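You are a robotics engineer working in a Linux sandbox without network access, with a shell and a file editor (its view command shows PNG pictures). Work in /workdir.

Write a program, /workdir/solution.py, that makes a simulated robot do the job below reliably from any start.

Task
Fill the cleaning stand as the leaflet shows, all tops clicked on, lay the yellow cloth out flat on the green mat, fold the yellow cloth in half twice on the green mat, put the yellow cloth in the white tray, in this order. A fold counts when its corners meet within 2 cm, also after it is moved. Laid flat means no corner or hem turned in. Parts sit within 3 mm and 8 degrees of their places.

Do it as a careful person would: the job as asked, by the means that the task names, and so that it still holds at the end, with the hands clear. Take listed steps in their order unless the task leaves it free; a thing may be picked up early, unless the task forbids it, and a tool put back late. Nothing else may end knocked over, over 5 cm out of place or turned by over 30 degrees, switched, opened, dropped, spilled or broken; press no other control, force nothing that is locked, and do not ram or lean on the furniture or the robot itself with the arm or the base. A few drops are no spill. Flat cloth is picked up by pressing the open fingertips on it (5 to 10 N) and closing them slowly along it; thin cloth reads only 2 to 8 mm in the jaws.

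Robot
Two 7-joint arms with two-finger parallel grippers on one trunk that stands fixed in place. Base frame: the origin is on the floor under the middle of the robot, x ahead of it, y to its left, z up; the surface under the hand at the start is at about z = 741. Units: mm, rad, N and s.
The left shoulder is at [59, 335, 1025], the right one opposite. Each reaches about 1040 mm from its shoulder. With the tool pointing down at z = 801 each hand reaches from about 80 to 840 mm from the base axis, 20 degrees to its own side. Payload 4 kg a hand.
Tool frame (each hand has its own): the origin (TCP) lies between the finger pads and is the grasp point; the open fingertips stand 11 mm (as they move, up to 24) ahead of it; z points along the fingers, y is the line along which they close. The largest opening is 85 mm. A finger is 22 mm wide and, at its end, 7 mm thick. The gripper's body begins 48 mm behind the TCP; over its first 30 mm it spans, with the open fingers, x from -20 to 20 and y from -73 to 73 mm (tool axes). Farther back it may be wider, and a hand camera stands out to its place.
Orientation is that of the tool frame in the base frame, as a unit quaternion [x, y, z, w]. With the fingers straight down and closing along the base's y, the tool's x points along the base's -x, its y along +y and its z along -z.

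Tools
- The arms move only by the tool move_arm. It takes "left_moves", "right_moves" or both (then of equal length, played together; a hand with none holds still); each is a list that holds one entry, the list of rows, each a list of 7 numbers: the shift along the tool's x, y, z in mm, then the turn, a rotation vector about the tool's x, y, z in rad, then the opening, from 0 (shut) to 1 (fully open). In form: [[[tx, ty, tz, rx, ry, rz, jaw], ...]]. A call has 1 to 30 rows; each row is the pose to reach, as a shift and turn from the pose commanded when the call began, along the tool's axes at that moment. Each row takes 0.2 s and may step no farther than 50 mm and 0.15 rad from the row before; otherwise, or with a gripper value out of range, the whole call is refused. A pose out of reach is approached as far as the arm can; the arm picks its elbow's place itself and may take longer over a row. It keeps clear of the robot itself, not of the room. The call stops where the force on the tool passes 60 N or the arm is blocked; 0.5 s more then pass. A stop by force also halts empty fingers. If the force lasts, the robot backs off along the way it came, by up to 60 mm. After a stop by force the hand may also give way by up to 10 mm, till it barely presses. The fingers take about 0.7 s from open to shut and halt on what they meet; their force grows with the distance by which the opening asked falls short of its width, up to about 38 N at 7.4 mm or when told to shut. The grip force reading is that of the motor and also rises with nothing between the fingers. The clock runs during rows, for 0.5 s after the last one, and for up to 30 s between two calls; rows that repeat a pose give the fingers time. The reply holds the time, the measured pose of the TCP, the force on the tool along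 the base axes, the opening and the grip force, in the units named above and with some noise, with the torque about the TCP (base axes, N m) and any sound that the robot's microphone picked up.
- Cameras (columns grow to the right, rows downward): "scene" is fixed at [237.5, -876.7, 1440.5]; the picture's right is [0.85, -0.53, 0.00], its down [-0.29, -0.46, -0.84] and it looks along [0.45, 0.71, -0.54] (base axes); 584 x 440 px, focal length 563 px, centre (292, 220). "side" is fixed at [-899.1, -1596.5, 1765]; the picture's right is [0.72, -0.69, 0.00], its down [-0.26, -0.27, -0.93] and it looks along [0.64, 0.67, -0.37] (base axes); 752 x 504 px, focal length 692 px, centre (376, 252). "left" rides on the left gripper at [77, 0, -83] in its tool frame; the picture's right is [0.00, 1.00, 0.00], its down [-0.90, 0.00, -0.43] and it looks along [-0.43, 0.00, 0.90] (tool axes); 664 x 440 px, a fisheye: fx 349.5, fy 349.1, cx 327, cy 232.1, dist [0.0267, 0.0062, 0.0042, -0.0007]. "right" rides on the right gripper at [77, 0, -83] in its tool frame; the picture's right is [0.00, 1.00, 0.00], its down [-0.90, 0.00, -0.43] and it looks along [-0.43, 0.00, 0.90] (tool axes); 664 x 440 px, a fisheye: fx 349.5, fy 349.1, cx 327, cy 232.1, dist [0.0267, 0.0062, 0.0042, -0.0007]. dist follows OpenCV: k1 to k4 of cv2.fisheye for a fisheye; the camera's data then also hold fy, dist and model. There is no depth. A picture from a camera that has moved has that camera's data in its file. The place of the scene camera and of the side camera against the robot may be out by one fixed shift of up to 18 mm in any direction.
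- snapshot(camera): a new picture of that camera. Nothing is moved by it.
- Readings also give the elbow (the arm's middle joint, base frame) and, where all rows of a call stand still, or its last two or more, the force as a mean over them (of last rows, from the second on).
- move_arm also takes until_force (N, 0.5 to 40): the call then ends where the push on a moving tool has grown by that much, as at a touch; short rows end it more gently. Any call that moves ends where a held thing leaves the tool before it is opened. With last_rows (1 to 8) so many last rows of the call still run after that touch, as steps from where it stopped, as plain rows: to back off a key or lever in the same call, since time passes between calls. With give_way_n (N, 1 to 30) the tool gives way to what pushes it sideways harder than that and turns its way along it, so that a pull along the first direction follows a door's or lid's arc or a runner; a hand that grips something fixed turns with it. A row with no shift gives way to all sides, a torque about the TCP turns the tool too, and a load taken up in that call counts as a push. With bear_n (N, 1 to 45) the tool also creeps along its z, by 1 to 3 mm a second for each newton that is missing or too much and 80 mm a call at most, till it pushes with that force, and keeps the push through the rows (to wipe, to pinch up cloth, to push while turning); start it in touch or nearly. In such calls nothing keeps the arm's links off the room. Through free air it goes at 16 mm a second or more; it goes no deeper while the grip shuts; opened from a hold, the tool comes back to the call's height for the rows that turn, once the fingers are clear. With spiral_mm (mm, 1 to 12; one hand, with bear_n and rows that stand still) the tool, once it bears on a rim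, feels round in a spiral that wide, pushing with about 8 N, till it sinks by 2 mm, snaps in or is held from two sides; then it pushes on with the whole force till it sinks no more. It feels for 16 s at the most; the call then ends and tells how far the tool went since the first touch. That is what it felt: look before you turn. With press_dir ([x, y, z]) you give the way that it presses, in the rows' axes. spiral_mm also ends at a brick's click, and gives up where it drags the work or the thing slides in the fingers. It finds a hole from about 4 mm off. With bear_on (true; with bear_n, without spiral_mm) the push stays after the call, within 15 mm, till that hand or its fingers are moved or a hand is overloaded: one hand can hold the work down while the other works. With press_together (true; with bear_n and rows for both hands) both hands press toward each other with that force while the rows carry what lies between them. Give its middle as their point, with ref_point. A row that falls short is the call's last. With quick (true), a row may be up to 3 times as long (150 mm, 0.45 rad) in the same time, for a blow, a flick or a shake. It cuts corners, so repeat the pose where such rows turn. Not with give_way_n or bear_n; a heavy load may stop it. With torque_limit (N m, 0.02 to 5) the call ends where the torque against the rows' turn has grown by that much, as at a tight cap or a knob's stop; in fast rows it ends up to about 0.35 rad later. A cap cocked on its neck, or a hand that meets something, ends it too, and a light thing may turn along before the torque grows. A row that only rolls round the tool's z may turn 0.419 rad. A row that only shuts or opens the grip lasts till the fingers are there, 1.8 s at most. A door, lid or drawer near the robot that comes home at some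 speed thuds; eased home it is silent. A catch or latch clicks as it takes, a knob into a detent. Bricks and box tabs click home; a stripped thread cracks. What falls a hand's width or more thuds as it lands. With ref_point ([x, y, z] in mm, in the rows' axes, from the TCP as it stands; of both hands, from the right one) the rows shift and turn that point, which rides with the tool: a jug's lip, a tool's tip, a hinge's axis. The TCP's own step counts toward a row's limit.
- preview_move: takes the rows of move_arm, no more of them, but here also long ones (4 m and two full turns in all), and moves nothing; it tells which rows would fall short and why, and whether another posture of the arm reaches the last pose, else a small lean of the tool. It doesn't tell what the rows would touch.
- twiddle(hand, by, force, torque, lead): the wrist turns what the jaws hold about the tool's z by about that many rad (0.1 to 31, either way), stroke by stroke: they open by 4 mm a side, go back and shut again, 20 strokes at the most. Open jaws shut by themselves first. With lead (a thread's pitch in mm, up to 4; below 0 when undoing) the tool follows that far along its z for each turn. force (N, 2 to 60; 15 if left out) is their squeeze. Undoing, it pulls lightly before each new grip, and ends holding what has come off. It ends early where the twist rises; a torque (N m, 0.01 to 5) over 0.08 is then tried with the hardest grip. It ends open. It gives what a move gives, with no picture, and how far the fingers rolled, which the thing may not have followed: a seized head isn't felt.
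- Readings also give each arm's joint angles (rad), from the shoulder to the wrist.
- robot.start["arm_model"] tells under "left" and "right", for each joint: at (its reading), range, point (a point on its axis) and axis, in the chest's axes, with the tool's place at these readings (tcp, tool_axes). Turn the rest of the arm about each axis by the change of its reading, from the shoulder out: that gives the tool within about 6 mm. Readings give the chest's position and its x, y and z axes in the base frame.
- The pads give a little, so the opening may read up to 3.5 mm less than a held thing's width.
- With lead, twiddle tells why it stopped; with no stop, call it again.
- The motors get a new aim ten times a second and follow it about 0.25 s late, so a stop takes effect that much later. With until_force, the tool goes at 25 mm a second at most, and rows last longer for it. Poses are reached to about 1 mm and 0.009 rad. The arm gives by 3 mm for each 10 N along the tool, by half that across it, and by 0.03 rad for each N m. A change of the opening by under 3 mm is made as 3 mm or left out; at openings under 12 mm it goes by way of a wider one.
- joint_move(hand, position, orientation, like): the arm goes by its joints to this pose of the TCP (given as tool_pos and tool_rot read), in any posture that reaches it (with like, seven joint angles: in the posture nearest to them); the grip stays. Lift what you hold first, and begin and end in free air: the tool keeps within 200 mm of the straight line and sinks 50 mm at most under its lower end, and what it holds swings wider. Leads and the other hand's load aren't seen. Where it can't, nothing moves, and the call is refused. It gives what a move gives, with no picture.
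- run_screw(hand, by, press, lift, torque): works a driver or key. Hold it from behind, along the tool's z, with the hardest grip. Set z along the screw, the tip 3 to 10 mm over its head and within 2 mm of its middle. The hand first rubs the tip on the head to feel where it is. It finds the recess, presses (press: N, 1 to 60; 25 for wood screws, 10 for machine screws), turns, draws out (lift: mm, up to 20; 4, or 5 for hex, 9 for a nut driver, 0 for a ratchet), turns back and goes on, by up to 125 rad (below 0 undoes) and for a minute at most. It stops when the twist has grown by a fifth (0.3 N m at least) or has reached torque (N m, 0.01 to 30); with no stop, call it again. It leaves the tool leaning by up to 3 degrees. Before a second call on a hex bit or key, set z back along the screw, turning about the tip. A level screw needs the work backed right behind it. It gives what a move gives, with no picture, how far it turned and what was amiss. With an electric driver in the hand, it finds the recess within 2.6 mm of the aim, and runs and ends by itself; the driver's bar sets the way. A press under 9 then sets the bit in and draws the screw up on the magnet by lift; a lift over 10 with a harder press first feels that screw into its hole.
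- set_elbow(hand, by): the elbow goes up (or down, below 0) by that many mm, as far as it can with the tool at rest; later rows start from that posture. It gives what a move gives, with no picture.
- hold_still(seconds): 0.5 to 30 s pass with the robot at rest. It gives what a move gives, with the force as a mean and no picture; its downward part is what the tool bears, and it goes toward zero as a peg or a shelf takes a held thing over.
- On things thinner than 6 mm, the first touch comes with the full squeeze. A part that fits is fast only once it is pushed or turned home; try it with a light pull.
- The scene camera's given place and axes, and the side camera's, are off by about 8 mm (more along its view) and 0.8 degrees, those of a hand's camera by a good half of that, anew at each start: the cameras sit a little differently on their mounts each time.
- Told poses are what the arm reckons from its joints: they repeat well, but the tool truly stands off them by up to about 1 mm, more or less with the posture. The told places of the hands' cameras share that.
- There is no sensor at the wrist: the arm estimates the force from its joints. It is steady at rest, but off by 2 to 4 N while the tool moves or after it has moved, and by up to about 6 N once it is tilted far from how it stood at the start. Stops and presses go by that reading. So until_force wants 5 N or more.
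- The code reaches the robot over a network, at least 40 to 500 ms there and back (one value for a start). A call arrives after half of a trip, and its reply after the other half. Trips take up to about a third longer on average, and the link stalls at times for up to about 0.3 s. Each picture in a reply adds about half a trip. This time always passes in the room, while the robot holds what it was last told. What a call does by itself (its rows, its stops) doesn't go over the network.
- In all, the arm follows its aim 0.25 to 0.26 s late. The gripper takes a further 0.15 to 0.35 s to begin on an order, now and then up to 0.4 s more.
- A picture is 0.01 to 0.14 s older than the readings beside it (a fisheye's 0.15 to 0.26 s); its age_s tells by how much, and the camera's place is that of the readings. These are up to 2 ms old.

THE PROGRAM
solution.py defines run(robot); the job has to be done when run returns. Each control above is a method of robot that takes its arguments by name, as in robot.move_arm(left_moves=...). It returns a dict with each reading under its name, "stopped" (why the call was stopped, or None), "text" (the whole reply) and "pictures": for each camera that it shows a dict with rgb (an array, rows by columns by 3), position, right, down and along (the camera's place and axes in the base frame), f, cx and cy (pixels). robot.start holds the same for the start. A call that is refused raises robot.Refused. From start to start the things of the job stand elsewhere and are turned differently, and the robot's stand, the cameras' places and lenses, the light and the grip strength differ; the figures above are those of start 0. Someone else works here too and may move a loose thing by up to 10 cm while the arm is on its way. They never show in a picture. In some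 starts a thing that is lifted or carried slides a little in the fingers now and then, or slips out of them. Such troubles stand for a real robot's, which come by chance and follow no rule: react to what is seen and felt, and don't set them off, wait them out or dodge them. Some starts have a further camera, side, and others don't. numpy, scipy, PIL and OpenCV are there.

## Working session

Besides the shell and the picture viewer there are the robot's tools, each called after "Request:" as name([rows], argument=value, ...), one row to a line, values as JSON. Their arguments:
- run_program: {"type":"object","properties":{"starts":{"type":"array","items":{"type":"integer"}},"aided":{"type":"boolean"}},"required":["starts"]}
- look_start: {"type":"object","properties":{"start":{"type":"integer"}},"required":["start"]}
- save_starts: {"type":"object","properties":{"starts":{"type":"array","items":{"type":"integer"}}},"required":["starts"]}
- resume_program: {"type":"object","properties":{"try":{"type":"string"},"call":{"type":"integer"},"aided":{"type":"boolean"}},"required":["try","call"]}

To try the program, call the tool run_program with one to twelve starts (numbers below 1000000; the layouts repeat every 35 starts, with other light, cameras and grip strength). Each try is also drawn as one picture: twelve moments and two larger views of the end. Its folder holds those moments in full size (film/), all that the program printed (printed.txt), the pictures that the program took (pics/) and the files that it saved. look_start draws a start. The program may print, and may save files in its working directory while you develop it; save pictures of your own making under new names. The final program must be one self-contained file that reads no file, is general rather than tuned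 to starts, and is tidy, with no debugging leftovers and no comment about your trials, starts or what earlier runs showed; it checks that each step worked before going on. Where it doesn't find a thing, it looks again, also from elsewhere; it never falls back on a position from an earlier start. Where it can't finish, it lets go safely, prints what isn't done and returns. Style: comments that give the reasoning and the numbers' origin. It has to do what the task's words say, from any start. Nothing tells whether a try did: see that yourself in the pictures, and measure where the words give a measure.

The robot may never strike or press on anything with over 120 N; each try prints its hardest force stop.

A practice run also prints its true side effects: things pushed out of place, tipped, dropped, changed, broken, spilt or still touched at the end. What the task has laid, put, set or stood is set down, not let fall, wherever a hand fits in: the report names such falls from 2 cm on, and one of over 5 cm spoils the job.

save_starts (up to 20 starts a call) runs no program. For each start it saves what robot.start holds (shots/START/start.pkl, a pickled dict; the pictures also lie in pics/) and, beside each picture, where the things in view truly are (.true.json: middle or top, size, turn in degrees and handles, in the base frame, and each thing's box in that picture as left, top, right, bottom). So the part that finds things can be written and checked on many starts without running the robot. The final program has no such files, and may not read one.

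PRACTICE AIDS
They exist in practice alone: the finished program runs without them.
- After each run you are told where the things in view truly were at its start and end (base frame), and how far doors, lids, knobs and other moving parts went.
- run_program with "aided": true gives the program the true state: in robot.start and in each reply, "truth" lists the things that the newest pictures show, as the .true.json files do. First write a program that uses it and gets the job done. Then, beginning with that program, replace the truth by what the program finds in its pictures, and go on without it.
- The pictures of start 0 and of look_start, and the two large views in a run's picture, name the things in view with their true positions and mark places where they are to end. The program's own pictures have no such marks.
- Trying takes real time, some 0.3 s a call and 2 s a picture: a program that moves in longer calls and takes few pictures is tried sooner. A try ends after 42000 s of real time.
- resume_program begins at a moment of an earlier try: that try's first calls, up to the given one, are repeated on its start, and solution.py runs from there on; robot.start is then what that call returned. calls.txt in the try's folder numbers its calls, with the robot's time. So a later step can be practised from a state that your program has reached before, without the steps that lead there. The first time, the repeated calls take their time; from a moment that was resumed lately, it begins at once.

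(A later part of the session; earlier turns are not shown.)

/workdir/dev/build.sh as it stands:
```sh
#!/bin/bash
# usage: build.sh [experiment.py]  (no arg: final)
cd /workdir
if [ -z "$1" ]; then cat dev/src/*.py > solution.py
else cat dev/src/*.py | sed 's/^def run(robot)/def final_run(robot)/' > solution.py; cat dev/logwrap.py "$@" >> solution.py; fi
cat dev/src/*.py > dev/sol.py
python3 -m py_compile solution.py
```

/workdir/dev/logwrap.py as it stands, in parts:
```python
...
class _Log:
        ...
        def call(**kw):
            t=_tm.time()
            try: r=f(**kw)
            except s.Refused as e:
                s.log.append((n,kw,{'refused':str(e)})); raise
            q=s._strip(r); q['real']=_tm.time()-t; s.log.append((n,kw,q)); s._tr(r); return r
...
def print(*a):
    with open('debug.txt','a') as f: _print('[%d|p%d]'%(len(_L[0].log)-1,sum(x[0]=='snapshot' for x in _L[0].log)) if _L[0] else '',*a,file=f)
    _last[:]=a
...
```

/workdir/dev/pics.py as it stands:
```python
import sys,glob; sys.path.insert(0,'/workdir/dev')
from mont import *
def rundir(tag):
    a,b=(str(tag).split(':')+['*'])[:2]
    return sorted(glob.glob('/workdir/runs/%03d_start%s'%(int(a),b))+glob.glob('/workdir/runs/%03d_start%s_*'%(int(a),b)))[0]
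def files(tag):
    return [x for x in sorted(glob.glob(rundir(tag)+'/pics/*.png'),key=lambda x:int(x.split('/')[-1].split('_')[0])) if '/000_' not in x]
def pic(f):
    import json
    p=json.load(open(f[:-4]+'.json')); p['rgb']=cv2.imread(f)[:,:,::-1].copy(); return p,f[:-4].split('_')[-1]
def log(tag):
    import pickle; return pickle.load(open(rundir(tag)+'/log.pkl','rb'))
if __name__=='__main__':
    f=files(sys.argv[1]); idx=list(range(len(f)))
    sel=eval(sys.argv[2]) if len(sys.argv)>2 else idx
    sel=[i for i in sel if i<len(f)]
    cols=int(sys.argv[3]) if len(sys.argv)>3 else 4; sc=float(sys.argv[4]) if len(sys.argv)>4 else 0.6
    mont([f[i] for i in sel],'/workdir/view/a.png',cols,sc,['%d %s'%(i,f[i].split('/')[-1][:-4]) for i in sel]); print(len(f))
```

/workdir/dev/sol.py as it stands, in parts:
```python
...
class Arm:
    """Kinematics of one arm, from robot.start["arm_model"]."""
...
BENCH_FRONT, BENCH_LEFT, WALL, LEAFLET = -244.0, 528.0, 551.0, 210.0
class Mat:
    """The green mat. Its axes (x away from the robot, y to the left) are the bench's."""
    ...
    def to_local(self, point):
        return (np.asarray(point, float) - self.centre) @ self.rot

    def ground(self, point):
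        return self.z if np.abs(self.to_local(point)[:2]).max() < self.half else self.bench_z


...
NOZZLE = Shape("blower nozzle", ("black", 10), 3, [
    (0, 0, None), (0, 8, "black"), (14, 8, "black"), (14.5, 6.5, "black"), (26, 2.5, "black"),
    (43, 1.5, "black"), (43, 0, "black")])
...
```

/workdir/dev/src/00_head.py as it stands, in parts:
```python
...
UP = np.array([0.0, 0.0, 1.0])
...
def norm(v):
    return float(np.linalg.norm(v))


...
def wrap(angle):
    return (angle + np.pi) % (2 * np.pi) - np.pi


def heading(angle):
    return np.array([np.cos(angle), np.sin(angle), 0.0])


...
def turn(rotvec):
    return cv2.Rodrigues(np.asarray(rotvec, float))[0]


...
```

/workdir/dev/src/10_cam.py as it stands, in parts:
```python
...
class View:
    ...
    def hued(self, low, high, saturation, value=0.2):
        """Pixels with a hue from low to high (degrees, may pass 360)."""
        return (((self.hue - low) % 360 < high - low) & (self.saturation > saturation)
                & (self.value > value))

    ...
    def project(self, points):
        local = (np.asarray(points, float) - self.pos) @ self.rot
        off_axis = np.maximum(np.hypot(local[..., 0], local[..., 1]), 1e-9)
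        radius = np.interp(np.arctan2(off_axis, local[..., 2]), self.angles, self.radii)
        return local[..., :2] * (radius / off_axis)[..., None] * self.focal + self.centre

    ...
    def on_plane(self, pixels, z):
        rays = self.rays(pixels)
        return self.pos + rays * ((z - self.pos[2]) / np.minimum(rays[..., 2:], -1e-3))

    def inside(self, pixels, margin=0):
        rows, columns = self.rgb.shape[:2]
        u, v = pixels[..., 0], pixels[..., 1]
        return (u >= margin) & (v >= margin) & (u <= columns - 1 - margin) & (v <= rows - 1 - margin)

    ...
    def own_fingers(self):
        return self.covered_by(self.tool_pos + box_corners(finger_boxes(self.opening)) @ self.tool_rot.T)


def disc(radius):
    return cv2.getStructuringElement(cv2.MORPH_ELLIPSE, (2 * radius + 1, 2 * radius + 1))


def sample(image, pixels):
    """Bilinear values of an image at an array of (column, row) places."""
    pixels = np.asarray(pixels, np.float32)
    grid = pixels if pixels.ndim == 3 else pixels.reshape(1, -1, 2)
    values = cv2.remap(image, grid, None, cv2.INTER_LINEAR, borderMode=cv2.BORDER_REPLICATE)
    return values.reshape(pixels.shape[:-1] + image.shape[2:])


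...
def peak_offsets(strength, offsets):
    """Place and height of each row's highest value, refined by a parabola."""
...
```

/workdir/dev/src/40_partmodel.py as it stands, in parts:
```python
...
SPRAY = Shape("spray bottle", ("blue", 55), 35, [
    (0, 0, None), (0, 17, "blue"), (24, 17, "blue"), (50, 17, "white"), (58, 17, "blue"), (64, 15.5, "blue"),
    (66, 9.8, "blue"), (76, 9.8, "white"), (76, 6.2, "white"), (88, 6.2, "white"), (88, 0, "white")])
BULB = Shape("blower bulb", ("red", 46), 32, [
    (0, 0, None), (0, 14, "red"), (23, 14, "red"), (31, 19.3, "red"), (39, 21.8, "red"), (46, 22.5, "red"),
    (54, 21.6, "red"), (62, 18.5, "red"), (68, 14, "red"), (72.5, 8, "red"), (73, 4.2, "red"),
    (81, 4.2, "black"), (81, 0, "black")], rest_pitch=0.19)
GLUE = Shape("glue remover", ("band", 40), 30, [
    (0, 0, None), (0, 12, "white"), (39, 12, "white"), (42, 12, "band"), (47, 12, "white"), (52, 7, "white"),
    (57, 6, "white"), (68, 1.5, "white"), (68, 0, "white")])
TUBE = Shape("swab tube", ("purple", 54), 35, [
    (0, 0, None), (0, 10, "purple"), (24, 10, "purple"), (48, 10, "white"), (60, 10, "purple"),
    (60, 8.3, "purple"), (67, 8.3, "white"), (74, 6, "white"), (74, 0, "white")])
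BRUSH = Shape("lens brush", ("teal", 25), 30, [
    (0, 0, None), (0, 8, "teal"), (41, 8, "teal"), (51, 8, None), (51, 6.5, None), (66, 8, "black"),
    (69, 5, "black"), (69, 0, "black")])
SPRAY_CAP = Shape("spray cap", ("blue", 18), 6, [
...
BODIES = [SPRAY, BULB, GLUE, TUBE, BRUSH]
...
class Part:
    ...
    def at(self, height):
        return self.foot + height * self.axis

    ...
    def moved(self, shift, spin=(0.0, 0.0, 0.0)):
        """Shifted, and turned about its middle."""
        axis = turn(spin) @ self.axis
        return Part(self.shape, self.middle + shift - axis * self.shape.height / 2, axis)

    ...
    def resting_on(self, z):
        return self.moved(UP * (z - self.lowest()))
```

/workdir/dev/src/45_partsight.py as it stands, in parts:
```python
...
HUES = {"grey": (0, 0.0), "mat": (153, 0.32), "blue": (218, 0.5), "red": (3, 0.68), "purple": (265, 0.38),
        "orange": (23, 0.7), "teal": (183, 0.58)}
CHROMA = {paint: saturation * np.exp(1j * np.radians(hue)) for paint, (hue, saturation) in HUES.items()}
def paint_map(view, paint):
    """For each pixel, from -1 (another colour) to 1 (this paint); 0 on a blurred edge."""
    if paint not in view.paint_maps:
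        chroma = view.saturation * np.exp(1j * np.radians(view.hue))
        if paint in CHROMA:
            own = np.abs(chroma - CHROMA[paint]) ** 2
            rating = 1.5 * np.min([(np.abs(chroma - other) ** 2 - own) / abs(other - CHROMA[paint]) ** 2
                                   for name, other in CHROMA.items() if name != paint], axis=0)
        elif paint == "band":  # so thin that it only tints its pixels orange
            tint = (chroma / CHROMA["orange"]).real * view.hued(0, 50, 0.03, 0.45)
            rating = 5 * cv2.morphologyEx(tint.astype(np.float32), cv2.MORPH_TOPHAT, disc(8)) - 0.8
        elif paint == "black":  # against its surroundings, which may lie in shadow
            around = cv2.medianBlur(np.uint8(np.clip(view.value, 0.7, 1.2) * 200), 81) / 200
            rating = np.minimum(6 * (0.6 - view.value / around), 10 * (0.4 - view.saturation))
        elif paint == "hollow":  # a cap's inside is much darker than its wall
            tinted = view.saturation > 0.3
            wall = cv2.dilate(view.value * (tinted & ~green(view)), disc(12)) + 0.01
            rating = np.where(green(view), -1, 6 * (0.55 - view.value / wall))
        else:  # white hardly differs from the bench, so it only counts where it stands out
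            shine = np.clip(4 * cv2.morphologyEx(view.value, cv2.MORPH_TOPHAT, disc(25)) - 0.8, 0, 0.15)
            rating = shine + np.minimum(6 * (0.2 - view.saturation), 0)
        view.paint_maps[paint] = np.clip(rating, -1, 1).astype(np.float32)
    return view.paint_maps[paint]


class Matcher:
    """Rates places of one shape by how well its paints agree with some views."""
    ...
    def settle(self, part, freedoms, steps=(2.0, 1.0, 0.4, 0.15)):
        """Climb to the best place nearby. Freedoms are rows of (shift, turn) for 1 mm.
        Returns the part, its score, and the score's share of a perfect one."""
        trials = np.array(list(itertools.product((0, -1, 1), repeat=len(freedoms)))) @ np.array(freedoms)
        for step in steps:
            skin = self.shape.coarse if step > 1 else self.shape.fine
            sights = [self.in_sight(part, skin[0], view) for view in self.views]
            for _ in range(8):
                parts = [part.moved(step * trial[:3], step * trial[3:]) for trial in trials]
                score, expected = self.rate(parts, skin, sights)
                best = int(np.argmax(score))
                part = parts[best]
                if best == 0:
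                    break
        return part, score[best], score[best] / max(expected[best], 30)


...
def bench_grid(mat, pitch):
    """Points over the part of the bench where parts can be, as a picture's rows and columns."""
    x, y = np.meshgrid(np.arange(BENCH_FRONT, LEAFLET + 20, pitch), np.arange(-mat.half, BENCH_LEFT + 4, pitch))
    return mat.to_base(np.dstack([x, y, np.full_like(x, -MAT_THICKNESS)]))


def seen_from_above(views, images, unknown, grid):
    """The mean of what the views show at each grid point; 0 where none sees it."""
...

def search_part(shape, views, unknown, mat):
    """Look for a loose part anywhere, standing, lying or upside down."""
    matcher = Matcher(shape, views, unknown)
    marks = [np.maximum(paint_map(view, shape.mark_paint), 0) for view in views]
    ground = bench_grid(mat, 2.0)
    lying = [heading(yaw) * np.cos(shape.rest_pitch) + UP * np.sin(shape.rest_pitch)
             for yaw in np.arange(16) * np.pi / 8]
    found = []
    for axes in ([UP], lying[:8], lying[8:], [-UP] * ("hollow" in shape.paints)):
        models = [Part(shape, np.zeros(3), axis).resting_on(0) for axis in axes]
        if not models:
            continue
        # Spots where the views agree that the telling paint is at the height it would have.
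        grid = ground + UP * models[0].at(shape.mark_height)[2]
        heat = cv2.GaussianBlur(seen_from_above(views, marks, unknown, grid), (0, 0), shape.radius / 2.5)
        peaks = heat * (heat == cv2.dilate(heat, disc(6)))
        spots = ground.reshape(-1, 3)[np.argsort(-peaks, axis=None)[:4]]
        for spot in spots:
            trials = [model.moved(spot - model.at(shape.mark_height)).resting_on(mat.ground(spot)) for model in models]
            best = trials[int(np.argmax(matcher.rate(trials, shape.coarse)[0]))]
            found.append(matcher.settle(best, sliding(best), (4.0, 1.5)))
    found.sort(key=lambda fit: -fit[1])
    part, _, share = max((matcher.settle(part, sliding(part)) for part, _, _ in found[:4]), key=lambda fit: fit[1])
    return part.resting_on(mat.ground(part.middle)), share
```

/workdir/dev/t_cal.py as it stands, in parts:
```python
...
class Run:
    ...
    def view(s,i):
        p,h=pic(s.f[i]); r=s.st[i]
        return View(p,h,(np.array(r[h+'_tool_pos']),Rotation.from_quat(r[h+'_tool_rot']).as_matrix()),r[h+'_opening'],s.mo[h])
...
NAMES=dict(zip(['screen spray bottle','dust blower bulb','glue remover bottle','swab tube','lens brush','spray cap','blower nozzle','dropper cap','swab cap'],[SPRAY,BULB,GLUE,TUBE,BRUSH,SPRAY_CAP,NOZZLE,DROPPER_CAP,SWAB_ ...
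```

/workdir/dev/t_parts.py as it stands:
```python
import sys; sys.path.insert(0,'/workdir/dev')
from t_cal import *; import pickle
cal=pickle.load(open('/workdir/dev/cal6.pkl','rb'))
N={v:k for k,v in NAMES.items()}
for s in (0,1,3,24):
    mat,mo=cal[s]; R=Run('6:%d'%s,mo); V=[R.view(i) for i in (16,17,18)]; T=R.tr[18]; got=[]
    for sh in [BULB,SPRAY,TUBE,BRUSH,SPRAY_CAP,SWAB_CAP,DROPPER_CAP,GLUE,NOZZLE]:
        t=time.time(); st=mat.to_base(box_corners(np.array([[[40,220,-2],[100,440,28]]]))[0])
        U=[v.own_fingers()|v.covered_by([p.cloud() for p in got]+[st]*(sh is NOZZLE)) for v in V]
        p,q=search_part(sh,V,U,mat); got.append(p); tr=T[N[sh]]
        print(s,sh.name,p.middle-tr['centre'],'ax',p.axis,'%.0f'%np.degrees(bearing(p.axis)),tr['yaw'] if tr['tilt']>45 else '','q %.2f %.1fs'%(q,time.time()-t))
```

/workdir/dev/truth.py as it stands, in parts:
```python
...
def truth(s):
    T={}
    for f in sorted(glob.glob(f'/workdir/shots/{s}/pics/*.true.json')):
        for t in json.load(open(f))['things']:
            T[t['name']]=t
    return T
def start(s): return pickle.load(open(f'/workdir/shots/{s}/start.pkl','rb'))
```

View /workdir/view/a.png

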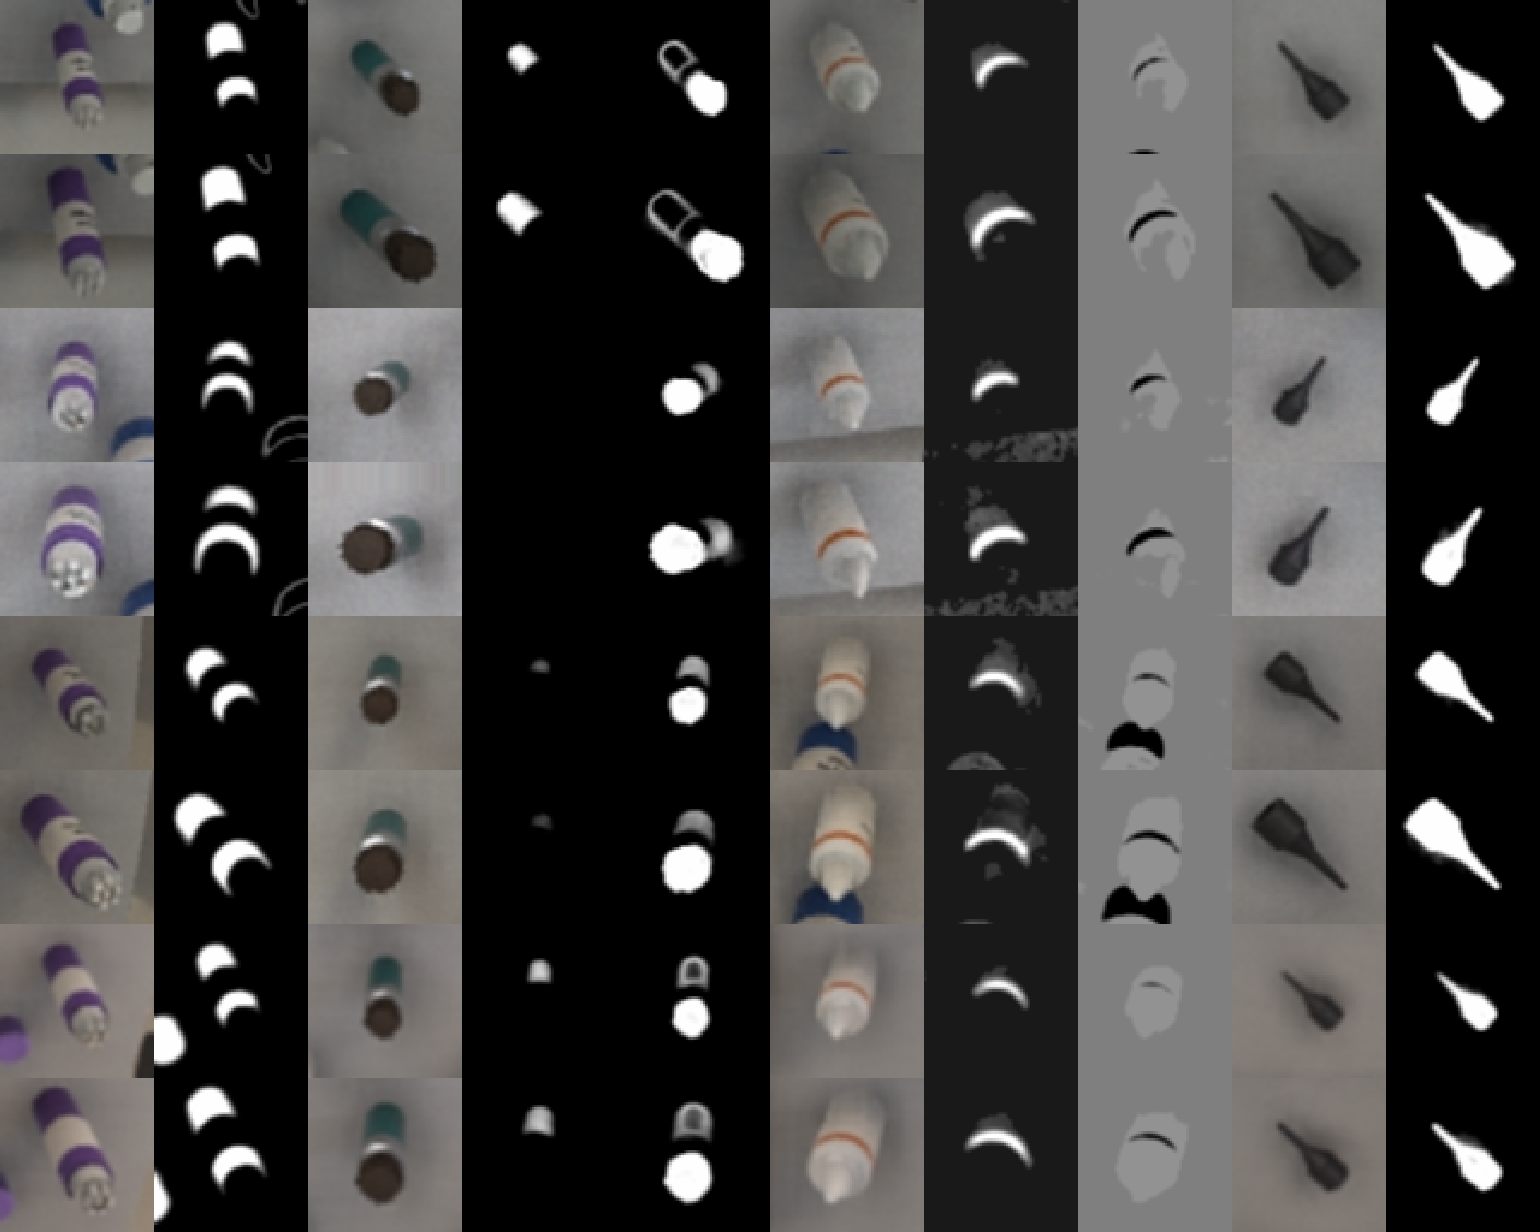

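```bash
cd /workdir && python3 - <<'E'
s=open('dev/src/40_partmodel.py').read()
s=s.replace('("teal", 25)','("brown", 64)').replace('(66, 8, "black")','(66, 8, "brown")').replace('(69, 5, "black"), (69, 0, "black")','(69, 5, "brown"), (69, 0, "brown")')
open('dev/src/40_partmodel.py','w').write(s)
s=open('dev/src/45_partsight.py').read()
s=s.replace('"teal": (183, 0.58)','"teal": (184, 0.38)')
s=s.replace('''        elif paint == "black":  # against its surroundings, which may lie in shadow
''','''        elif paint in ("black", "brown"):  # dark against surroundings that may lie in shadow
''').replace('''            rating = np.minimum(6 * (0.6 - view.value / around), 10 * (0.4 - view.saturation))
''','''            rating = np.minimum(6 * (0.6 - view.value / around), 10 * (0.45 - view.saturation))
            if paint == "brown":
                warm = view.hued(-15, 50, 0.1, 0.1) & (rating > 0)
                rating = np.where(cv2.blur(warm.astype(np.float32), (9, 9)) > 0.2, rating, -1)
''').replace('''        else:  # white hardly differs from the bench, so it only counts where it stands out
            shine = np.clip(4 * cv2.morphologyEx(view.value, cv2.MORPH_TOPHAT, disc(25)) - 0.8, 0, 0.15)
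''','''        else:  # white is only a little lighter than the bench, so it merely counts where it lacks
            square = np.ones((61, 61), np.uint8)
            shine = np.clip(cv2.morphologyEx(view.value, cv2.MORPH_TOPHAT, square) - 0.3, -0.08, 0)
''')
s=s.replace('''            trials = [model.moved(spot - model.at(shape.mark_height)).resting_on(mat.ground(spot)) for model in models]
''','''            trials = [model.moved(spot - model.at(shape.mark_height)).resting_on(mat.ground(spot)) for model in models]
            if len(trials) == 1:  # a ring of paint shows on the near side only, off the axis
                trials = [trials[0].moved([x, y, 0]) for x, y in itertools.product(range(-15, 16, 3), repeat=2)]
''')
open('dev/src/45_partsight.py','w').write(s)
E
cat > dev/src/50_stand.py <<'E'

# ---------------------------------------------------------------- the stand

# Each body's hole: distance from the stand's middle toward its narrow end, and radius.
HOLES = {SPRAY: (-77.5, 18.0), BULB: (-23.5, 15.0), GLUE: (24.0, 13.0), TUBE: (57.5, 11.0), BRUSH: (87.5, 9.0)}
STAND_LENGTH, STAND_WIDTH, STAND_HEIGHT, HOLE_DEPTH = 212.0, 56.0, 30.0, 22.0


class Stand:
    """The middle of the stand's top face, and the yaw from its wide to its narrow end."""

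    def __init__(self, top, yaw):
        self.top, self.yaw = top, yaw

    def hole(self, shape):
        return self.top + HOLES[shape][0] * heading(self.yaw)

    def cloud(self):
        block = np.mgrid[-0.5:0.5:28j, -0.5:0.5:8j, -1:0:3j].reshape(3, -1).T
        return self.top + block * [STAND_LENGTH, STAND_WIDTH, STAND_HEIGHT] @ turn(UP * self.yaw).T


def ring(radius, count):
    return radius * np.array([heading(2 * np.pi * k / count) for k in range(count)])


def shifted(image, offset):
    """The image whose every pixel shows what lay `offset` (columns, rows) away from it."""
    return cv2.warpAffine(image, np.float32([[1, 0, -offset[0]], [0, 1, -offset[1]]]), image.shape[::-1])


def search_stand(views, mat):
    """Find the row of five places that each show an empty hole or the body that belongs
    there. Returns the stand, to about 2 mm, and how well it fits (1 at best)."""
    pitch = 2.0
    grid = bench_grid(mat, pitch) + UP * STAND_HEIGHT
    fingers = [view.own_fingers() for view in views]
    light = seen_from_above(views, [np.log(view.value + 0.05) for view in views], fingers, grid)
    signs = {}
    for shape, (_, radius) in HOLES.items():
        # A hole is darker than the top face nearly all the way round.
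        steps = [shifted(light, out * (radius + 3) / pitch) - shifted(light, out * (radius - 3) / pitch)
                 for out in ring(1, 12)]
        marks = [np.maximum(paint_map(view, shape.mark_paint), 0) for view in views]
        paint = seen_from_above(views, marks, fingers, grid + UP * (shape.mark_height - HOLE_DEPTH))
        paint = cv2.GaussianBlur(paint, (0, 0), 0.8 * shape.radius / pitch)
        signs[shape] = np.maximum(np.clip(np.sort(steps, axis=0)[2] / 0.4, 0, 1.2), 0.8 * paint / max(paint.max(), 0.03))
    best = (-1.0, None)
    for yaw in np.arange(-np.pi, np.pi, 0.02):
        total = sum(shifted(sign, HOLES[shape][0] * heading(yaw) / pitch) for shape, sign in signs.items())
        if total.max() > best[0]:
            best = (total.max(), Stand(grid.reshape(-1, 3)[np.argmax(total)], yaw))
    return best[1], best[0] / len(HOLES)


def measure_hole(view, centre, radius, unknown):
    """The middle of an empty hole within 4 mm of `centre`, from its rim; None if not seen."""
    outward, light = ring(1, 48), np.log(view.value + 0.05)
    for search in (5.0, 2.5):
        offsets = np.arange(-search - 1, search + 1.1, 0.25)
        pixels = view.project(centre + outward[:, None] * (radius + offsets)[:, None])
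        clear = (view.inside(pixels) & (sample(unknown.astype(np.float32), pixels) < 0.5)).all(axis=1)
        shift, slope = peak_offsets(ndimage.gaussian_filter1d(sample(light, pixels), 2.0, axis=1, order=1), offsets)
        good = clear & (slope > 0.02)
        if good.sum() < 26:
            return None
        terms = np.column_stack([outward[good, :2], np.ones(good.sum())])
        fit = least_squares(lambda v: terms @ v - shift[good], np.zeros(3), loss="soft_l1", f_scale=0.3)
        centre = centre + [*fit.x[:2], 0]
    return centre if abs(fit.x[2] - 0.5) < 1.5 and np.sum(np.abs(fit.fun) < 0.7) >= 24 else None

E
cat >> dev/t_parts.py <<'E'
    t=time.time(); S,q=search_stand(V,mat); print('stand',S.top-T['cleaning stand']['centre'],np.degrees(S.yaw),T['cleaning stand']['yaw'],q,time.time()-t)
    for i in (18,19,20):
        v=R.view(i); print(i,[(lambda c:None if c is None else (c-S.hole(sh))[:2].round(1).tolist())(measure_hole(v,S.hole(sh),HOLES[sh][1],v.own_fingers())) for sh in BODIES])
E
sed -i 's/        print(s,sh.name/        if norm(p.middle-tr["centre"])>4 or q<0.5 or sh is GLUE: print(s,sh.name/' dev/t_parts.py; dev/build.sh && python3 dev/t_parts.py
```

```text
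0 swab tube [-0.46  0.93 -0.99] ax [0. 0. 1.] 0  q 0.43 1.0s
0 glue remover [131.77  61.17  -0.99] ax [0. 0. 1.] 0  q -0.00 1.3s
stand [-0.67 -0.79 14.01] -90.61858395959149 -93.0 1.2 0.6270935535430908
18 [[4.0, 1.0], [1.4, 1.2], [-1.1, 1.0], [-2.8, 0.9], [-4.3, 1.1]]
19 [[4.9, 0.6], [2.2, 1.0], [-0.0, 0.7], [-1.7, 1.2], [-3.3, 2.2]]
20 [[5.1, 0.5], [2.3, 1.1], [-0.2, 1.6], [-1.8, 1.7], [-3.4, 1.7]]
1 swab tube [1.21 0.7  0.4 ] ax [0. 0. 1.] 0  q 0.10 1.0s
1 lens brush [-0.13  1.47 -0.1 ] ax [0. 0. 1.] 0  q 0.33 0.9s
1 glue remover [330.96 146.27   0.4 ] ax [0. 0. 1.] 0  q 0.00 1.1s
stand [ 1.1  -0.62 15.4 ] -89.47266836932985 -83.0 1.1988764 0.6347136497497559
18 [[-8.7, 0.1], [-3.5, 0.7], [1.1, 1.1], [4.4, 1.2], [7.3, 1.7]]
19 [[-8.0, -0.7], [-2.6, 0.1], [2.1, 0.3], [5.5, 0.9], None]
20 [[-8.7, -0.4], [-3.6, 0.7], [1.3, 1.7], [4.8, 2.2], [7.8, 2.6]]
3 spray bottle [ 3.89  0.74 -0.61] ax [0. 0. 1.] 0  q 0.38 2.8s
3 swab tube [ 1.93  1.41 -0.61] ax [0. 0. 1.] 0  q 0.13 1.8s
3 lens brush [ 1.17 -0.33 -0.11] ax [0. 0. 1.] 0  q 0.29 1.2s
3 glue remover [-162.7  -210.36   -0.61] ax [0. 0. 1.] 0  q -0.80 1.0s
stand [ 1.54 -0.68 14.39] -89.47266836932985 -85.0 1.1989458 0.6311335563659668
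18 [[-7.7, -0.5], [-3.6, -0.2], [-0.0, -0.1], [2.4, -0.2], [4.8, 0.2]]
19 [[-4.7, -2.9], [-0.6, -2.3], [2.5, -2.4], [5.0, -1.9], None]
20 [[-6.6, -1.5], [-2.4, -0.9], [1.5, -0.2], [4.5, -0.2], [6.8, -0.1]]
24 spray bottle [ 0.3  -1.28 -0.67] ax [0. 0. 1.] 0  q 0.41 1.6s
24 swab tube [ 1.04 -1.92 -0.67] ax [0. 0. 1.] 0  q 0.27 1.2s
24 lens brush [ 0.76 -1.43 -1.17] ax [0. 0. 1.] 0  q 0.40 1.2s
24 glue remover [ -24.67 -116.36   -0.67] ax [0. 0. 1.] 0  q -0.00 1.5s
24 blower nozzle [-184.2  -245.2    -0.67] ax [ 0.1 -1.   0. ] -84 -50.0 q 0.69 1.1s
stand [-0.23 -0.37 14.33] -89.47266836932985 -94.0 1.2 0.6086857318878174
18 [[6.4, -1.4], [1.9, -0.6], [-1.9, -0.7], [-4.6, -0.7], [-7.1, -0.4]]
19 [[7.4, -1.2], [3.0, -0.8], [-1.0, -0.9], [-4.0, -0.8], None]
20 [[6.8, -1.5], [2.3, -0.6], [-1.5, -0.2], [-4.5, -0.2], [-6.9, -0.2]]
```

```bash
cd /workdir && python3 - <<'E'
s=open('dev/src/45_partsight.py').read()
s=s.replace('- 0.3, -0.08, 0)','- 0.25, -0.03, 0)').replace('shine + np.minimum(6 * (0.2 - view.saturation), 0)','shine + np.minimum(3 * (0.25 - view.saturation), 0)')
s=s.replace('rating = 5 * cv2.morphologyEx(tint.astype(np.float32), cv2.MORPH_TOPHAT, disc(8)) - 0.8','rating = 8 * cv2.morphologyEx(tint.astype(np.float32), cv2.MORPH_TOPHAT, disc(8)) - 1.3')
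s=s.replace('np.clip(rating, -1, 1).astype','np.clip(rating, -1, 3 if paint == "band" else 1).astype')
s=s.replace('''        return part, score[best], score[best] / max(expected[best], 30)
''','''        hits = (score[best] + expected[best]) / 2
        share = max(hits, 0) / max(expected[best], 30)
        return part, hits * share ** 2, share
''').replace('''Returns the part, its score, and the score's share of a perfect one."""''','''Returns the part, a weight to rank it by, and the share of its paint that is there."""''')
s=s.replace('''    matcher = Matcher(shape, views, unknown)
    marks''','''    if shape is NOZZLE:  # the robot's own foot, seen past the bench's edge, is black too
        unknown = [mask | off_bench(view, mat) for view, mask in zip(views, unknown)]
    matcher = Matcher(shape, views, unknown)
    marks''').replace('''def search_part(''','''def off_bench(view, mat):
    pixels = np.dstack(np.indices(view.value.shape)[::-1])
    x = mat.to_local(view.on_plane(pixels, mat.z + 10))[..., 0]
    return (x < BENCH_FRONT - 5) | (x > LEAFLET + 30)


def search_part(''')
open('dev/src/45_partsight.py','w').write(s)
s=open('dev/src/50_stand.py').read()
s=s.replace('np.clip(np.sort(steps, axis=0)[2] / 0.4, 0, 1.2)','np.tanh(np.sort(steps, axis=0)[2] / 0.3)').replace('[np.argmax(total)], yaw))','[np.argmax(total)], mat.yaw + yaw))')
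open('dev/src/50_stand.py','w').write(s)
E
dev/build.sh && python3 dev/t_parts.py | grep -v "^18\|^20"; python3 - <<'E'
import sys; sys.path.insert(0,'/workdir/dev')
from t_cal import *; from truth import start
a=Arm(start(0),'left'); print(a.span,a.hand_length,a.shoulder,a.limits.tolist())
for s in (0,1,3,24):
    R=Run('6:%d'%s); o=[]
    for i in range(0,20,2):
        v=R.view(i); o.append(norm((v.told_pos-v.tool_pos)@v.tool_rot-(R.view(0).told_pos-R.view(0).tool_pos)@R.view(0).tool_rot) if v.hand=='left' else 0)
    print(s,np.round(o,1),[pic(f)[0].get('age_s') for f in R.f[:3]], R.L[R.call[3]][2].keys())
E
```

```text
0 glue remover [-1.55  1.38 -0.99] ax [0. 0. 1.] 0  q 0.81 1.3s
stand [-0.67 -0.79 14.01] -92.93067587829954 -93.0 0.9886225 0.6286206245422363
19 [[1.8, 0.7], [1.3, 1.0], [0.9, 0.7], [0.6, 1.2], [0.3, 2.2]]
1 glue remover [1.87 2.57 0.4 ] ax [0. 0. 1.] 0  q 0.82 1.6s
stand [ 1.1  -0.62 15.4 ] -83.07313419080145 -83.0 0.9810095 0.6467177867889404
19 [[0.6, -0.1], [0.0, 0.2], [-0.6, 0.1], [-0.9, 0.4], None]
3 glue remover [ 2.56  1.63 -0.61] ax [0. 0. 1.] 0  q 0.71 1.7s
stand [ 1.72 -2.68 14.39] -84.42563656048121 -85.0 0.97064257 0.6138365268707275
19 [[1.9, -0.5], [1.3, -0.2], [0.2, -0.5], [-0.1, -0.3], [-0.2, -0.8]]
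24 swab tube [  5.25  27.28 -27.67] ax [-0.8 -0.6  0. ] -143  q 0.61 1.4s
24 swab cap [-26.1  -45.42  -0.67] ax [0. 0. 1.] 0  q 0.56 1.4s
24 glue remover [ 0.87 -0.13 -0.67] ax [0. 0. 1.] 0  q 0.77 1.6s
stand [-0.38 -2.36 14.33] -93.68471879330106 -94.0 0.98588103 0.638247013092041
19 [[1.9, 0.9], [1.4, 1.2], [0.9, 1.1], [0.3, 1.1], None]
735.3000832283918 309.50012924068386 [  59.2  335.2 1024.9] [[-3.05433, 3.05433], [-2.19911, 2.19911], [-3.05433, 3.05433], [0.03491, 2.53073], [-3.05433, 3.05433], [-2.04204, 2.04204], [-3.05433, 3.05433]]
0 [0.  0.7 0.7 0.  0.  0.  0.  0.  0.5 0.4] [0.199, 0.191, 0.195] dict_keys(['stopped', 'text', 'taken', 'truth', 'pictures', 'real'])
1 [0.  0.4 0.6 0.  0.  0.  0.  0.  1.  1.3] [0.228, 0.237, 0.225] dict_keys(['stopped', 'text', 'taken', 'truth', 'pictures', 'real'])
3 [0.  0.8 0.4 0.  0.  0.  0.  0.  0.3 0.8] [0.235, 0.234, 0.256] dict_keys(['stopped', 'text', 'taken', 'truth', 'pictures', 'real'])
24 [0.  0.7 0.5 0.  0.  0.  0.  0.  0.8 1. ] [0.217, 0.206, 0.2] dict_keys(['stopped', 'text', 'taken', 'truth', 'pictures', 'real'])
```

```bash
cd /workdir && python3 - <<'E'
import sys; sys.path.insert(0,'/workdir/dev')
from t_cal import *; from truth import start
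rows=[]
for s in range(35):
    T=truth(s); m=T['green mat']; mat=Mat(*m['top'],wrap(4*np.radians(m['yaw']))/4,400)
    miss=[n for n in NAMES if n not in T]
    if miss: print(s,'missing',miss)
    for n in NAMES:
        if n in T:
            p=mat.to_local(T[n]['centre'])
            if p[1]>470 and T[n]['tilt']>45 or p[1]>500 or p[1]<215: print(s,n,p[:2].round(),T[n]['tilt'],round(T[n]['yaw']-np.degrees(mat.yaw)))
E
```

```text
2 blower nozzle [-95. 471.] 90 -182
4 dropper cap [ 10. 474.] 90 150
8 swab cap [-206.  212.] 0 146
9 dropper cap [-45. 517.] 90 -72
15 dropper cap [-132.  483.] 90 -164
18 swab cap [-43. 214.] 0 -69
19 blower nozzle [-41. 470.] 90 41
19 dropper cap [100. 110.] 90 78
21 dropper cap [ 12. 488.] 90 146
27 screen spray bottle [-89. 514.] 0 119
28 screen spray bottle [-137.  214.] 4 -170
32 blower nozzle [-217.  483.] 90 127
```

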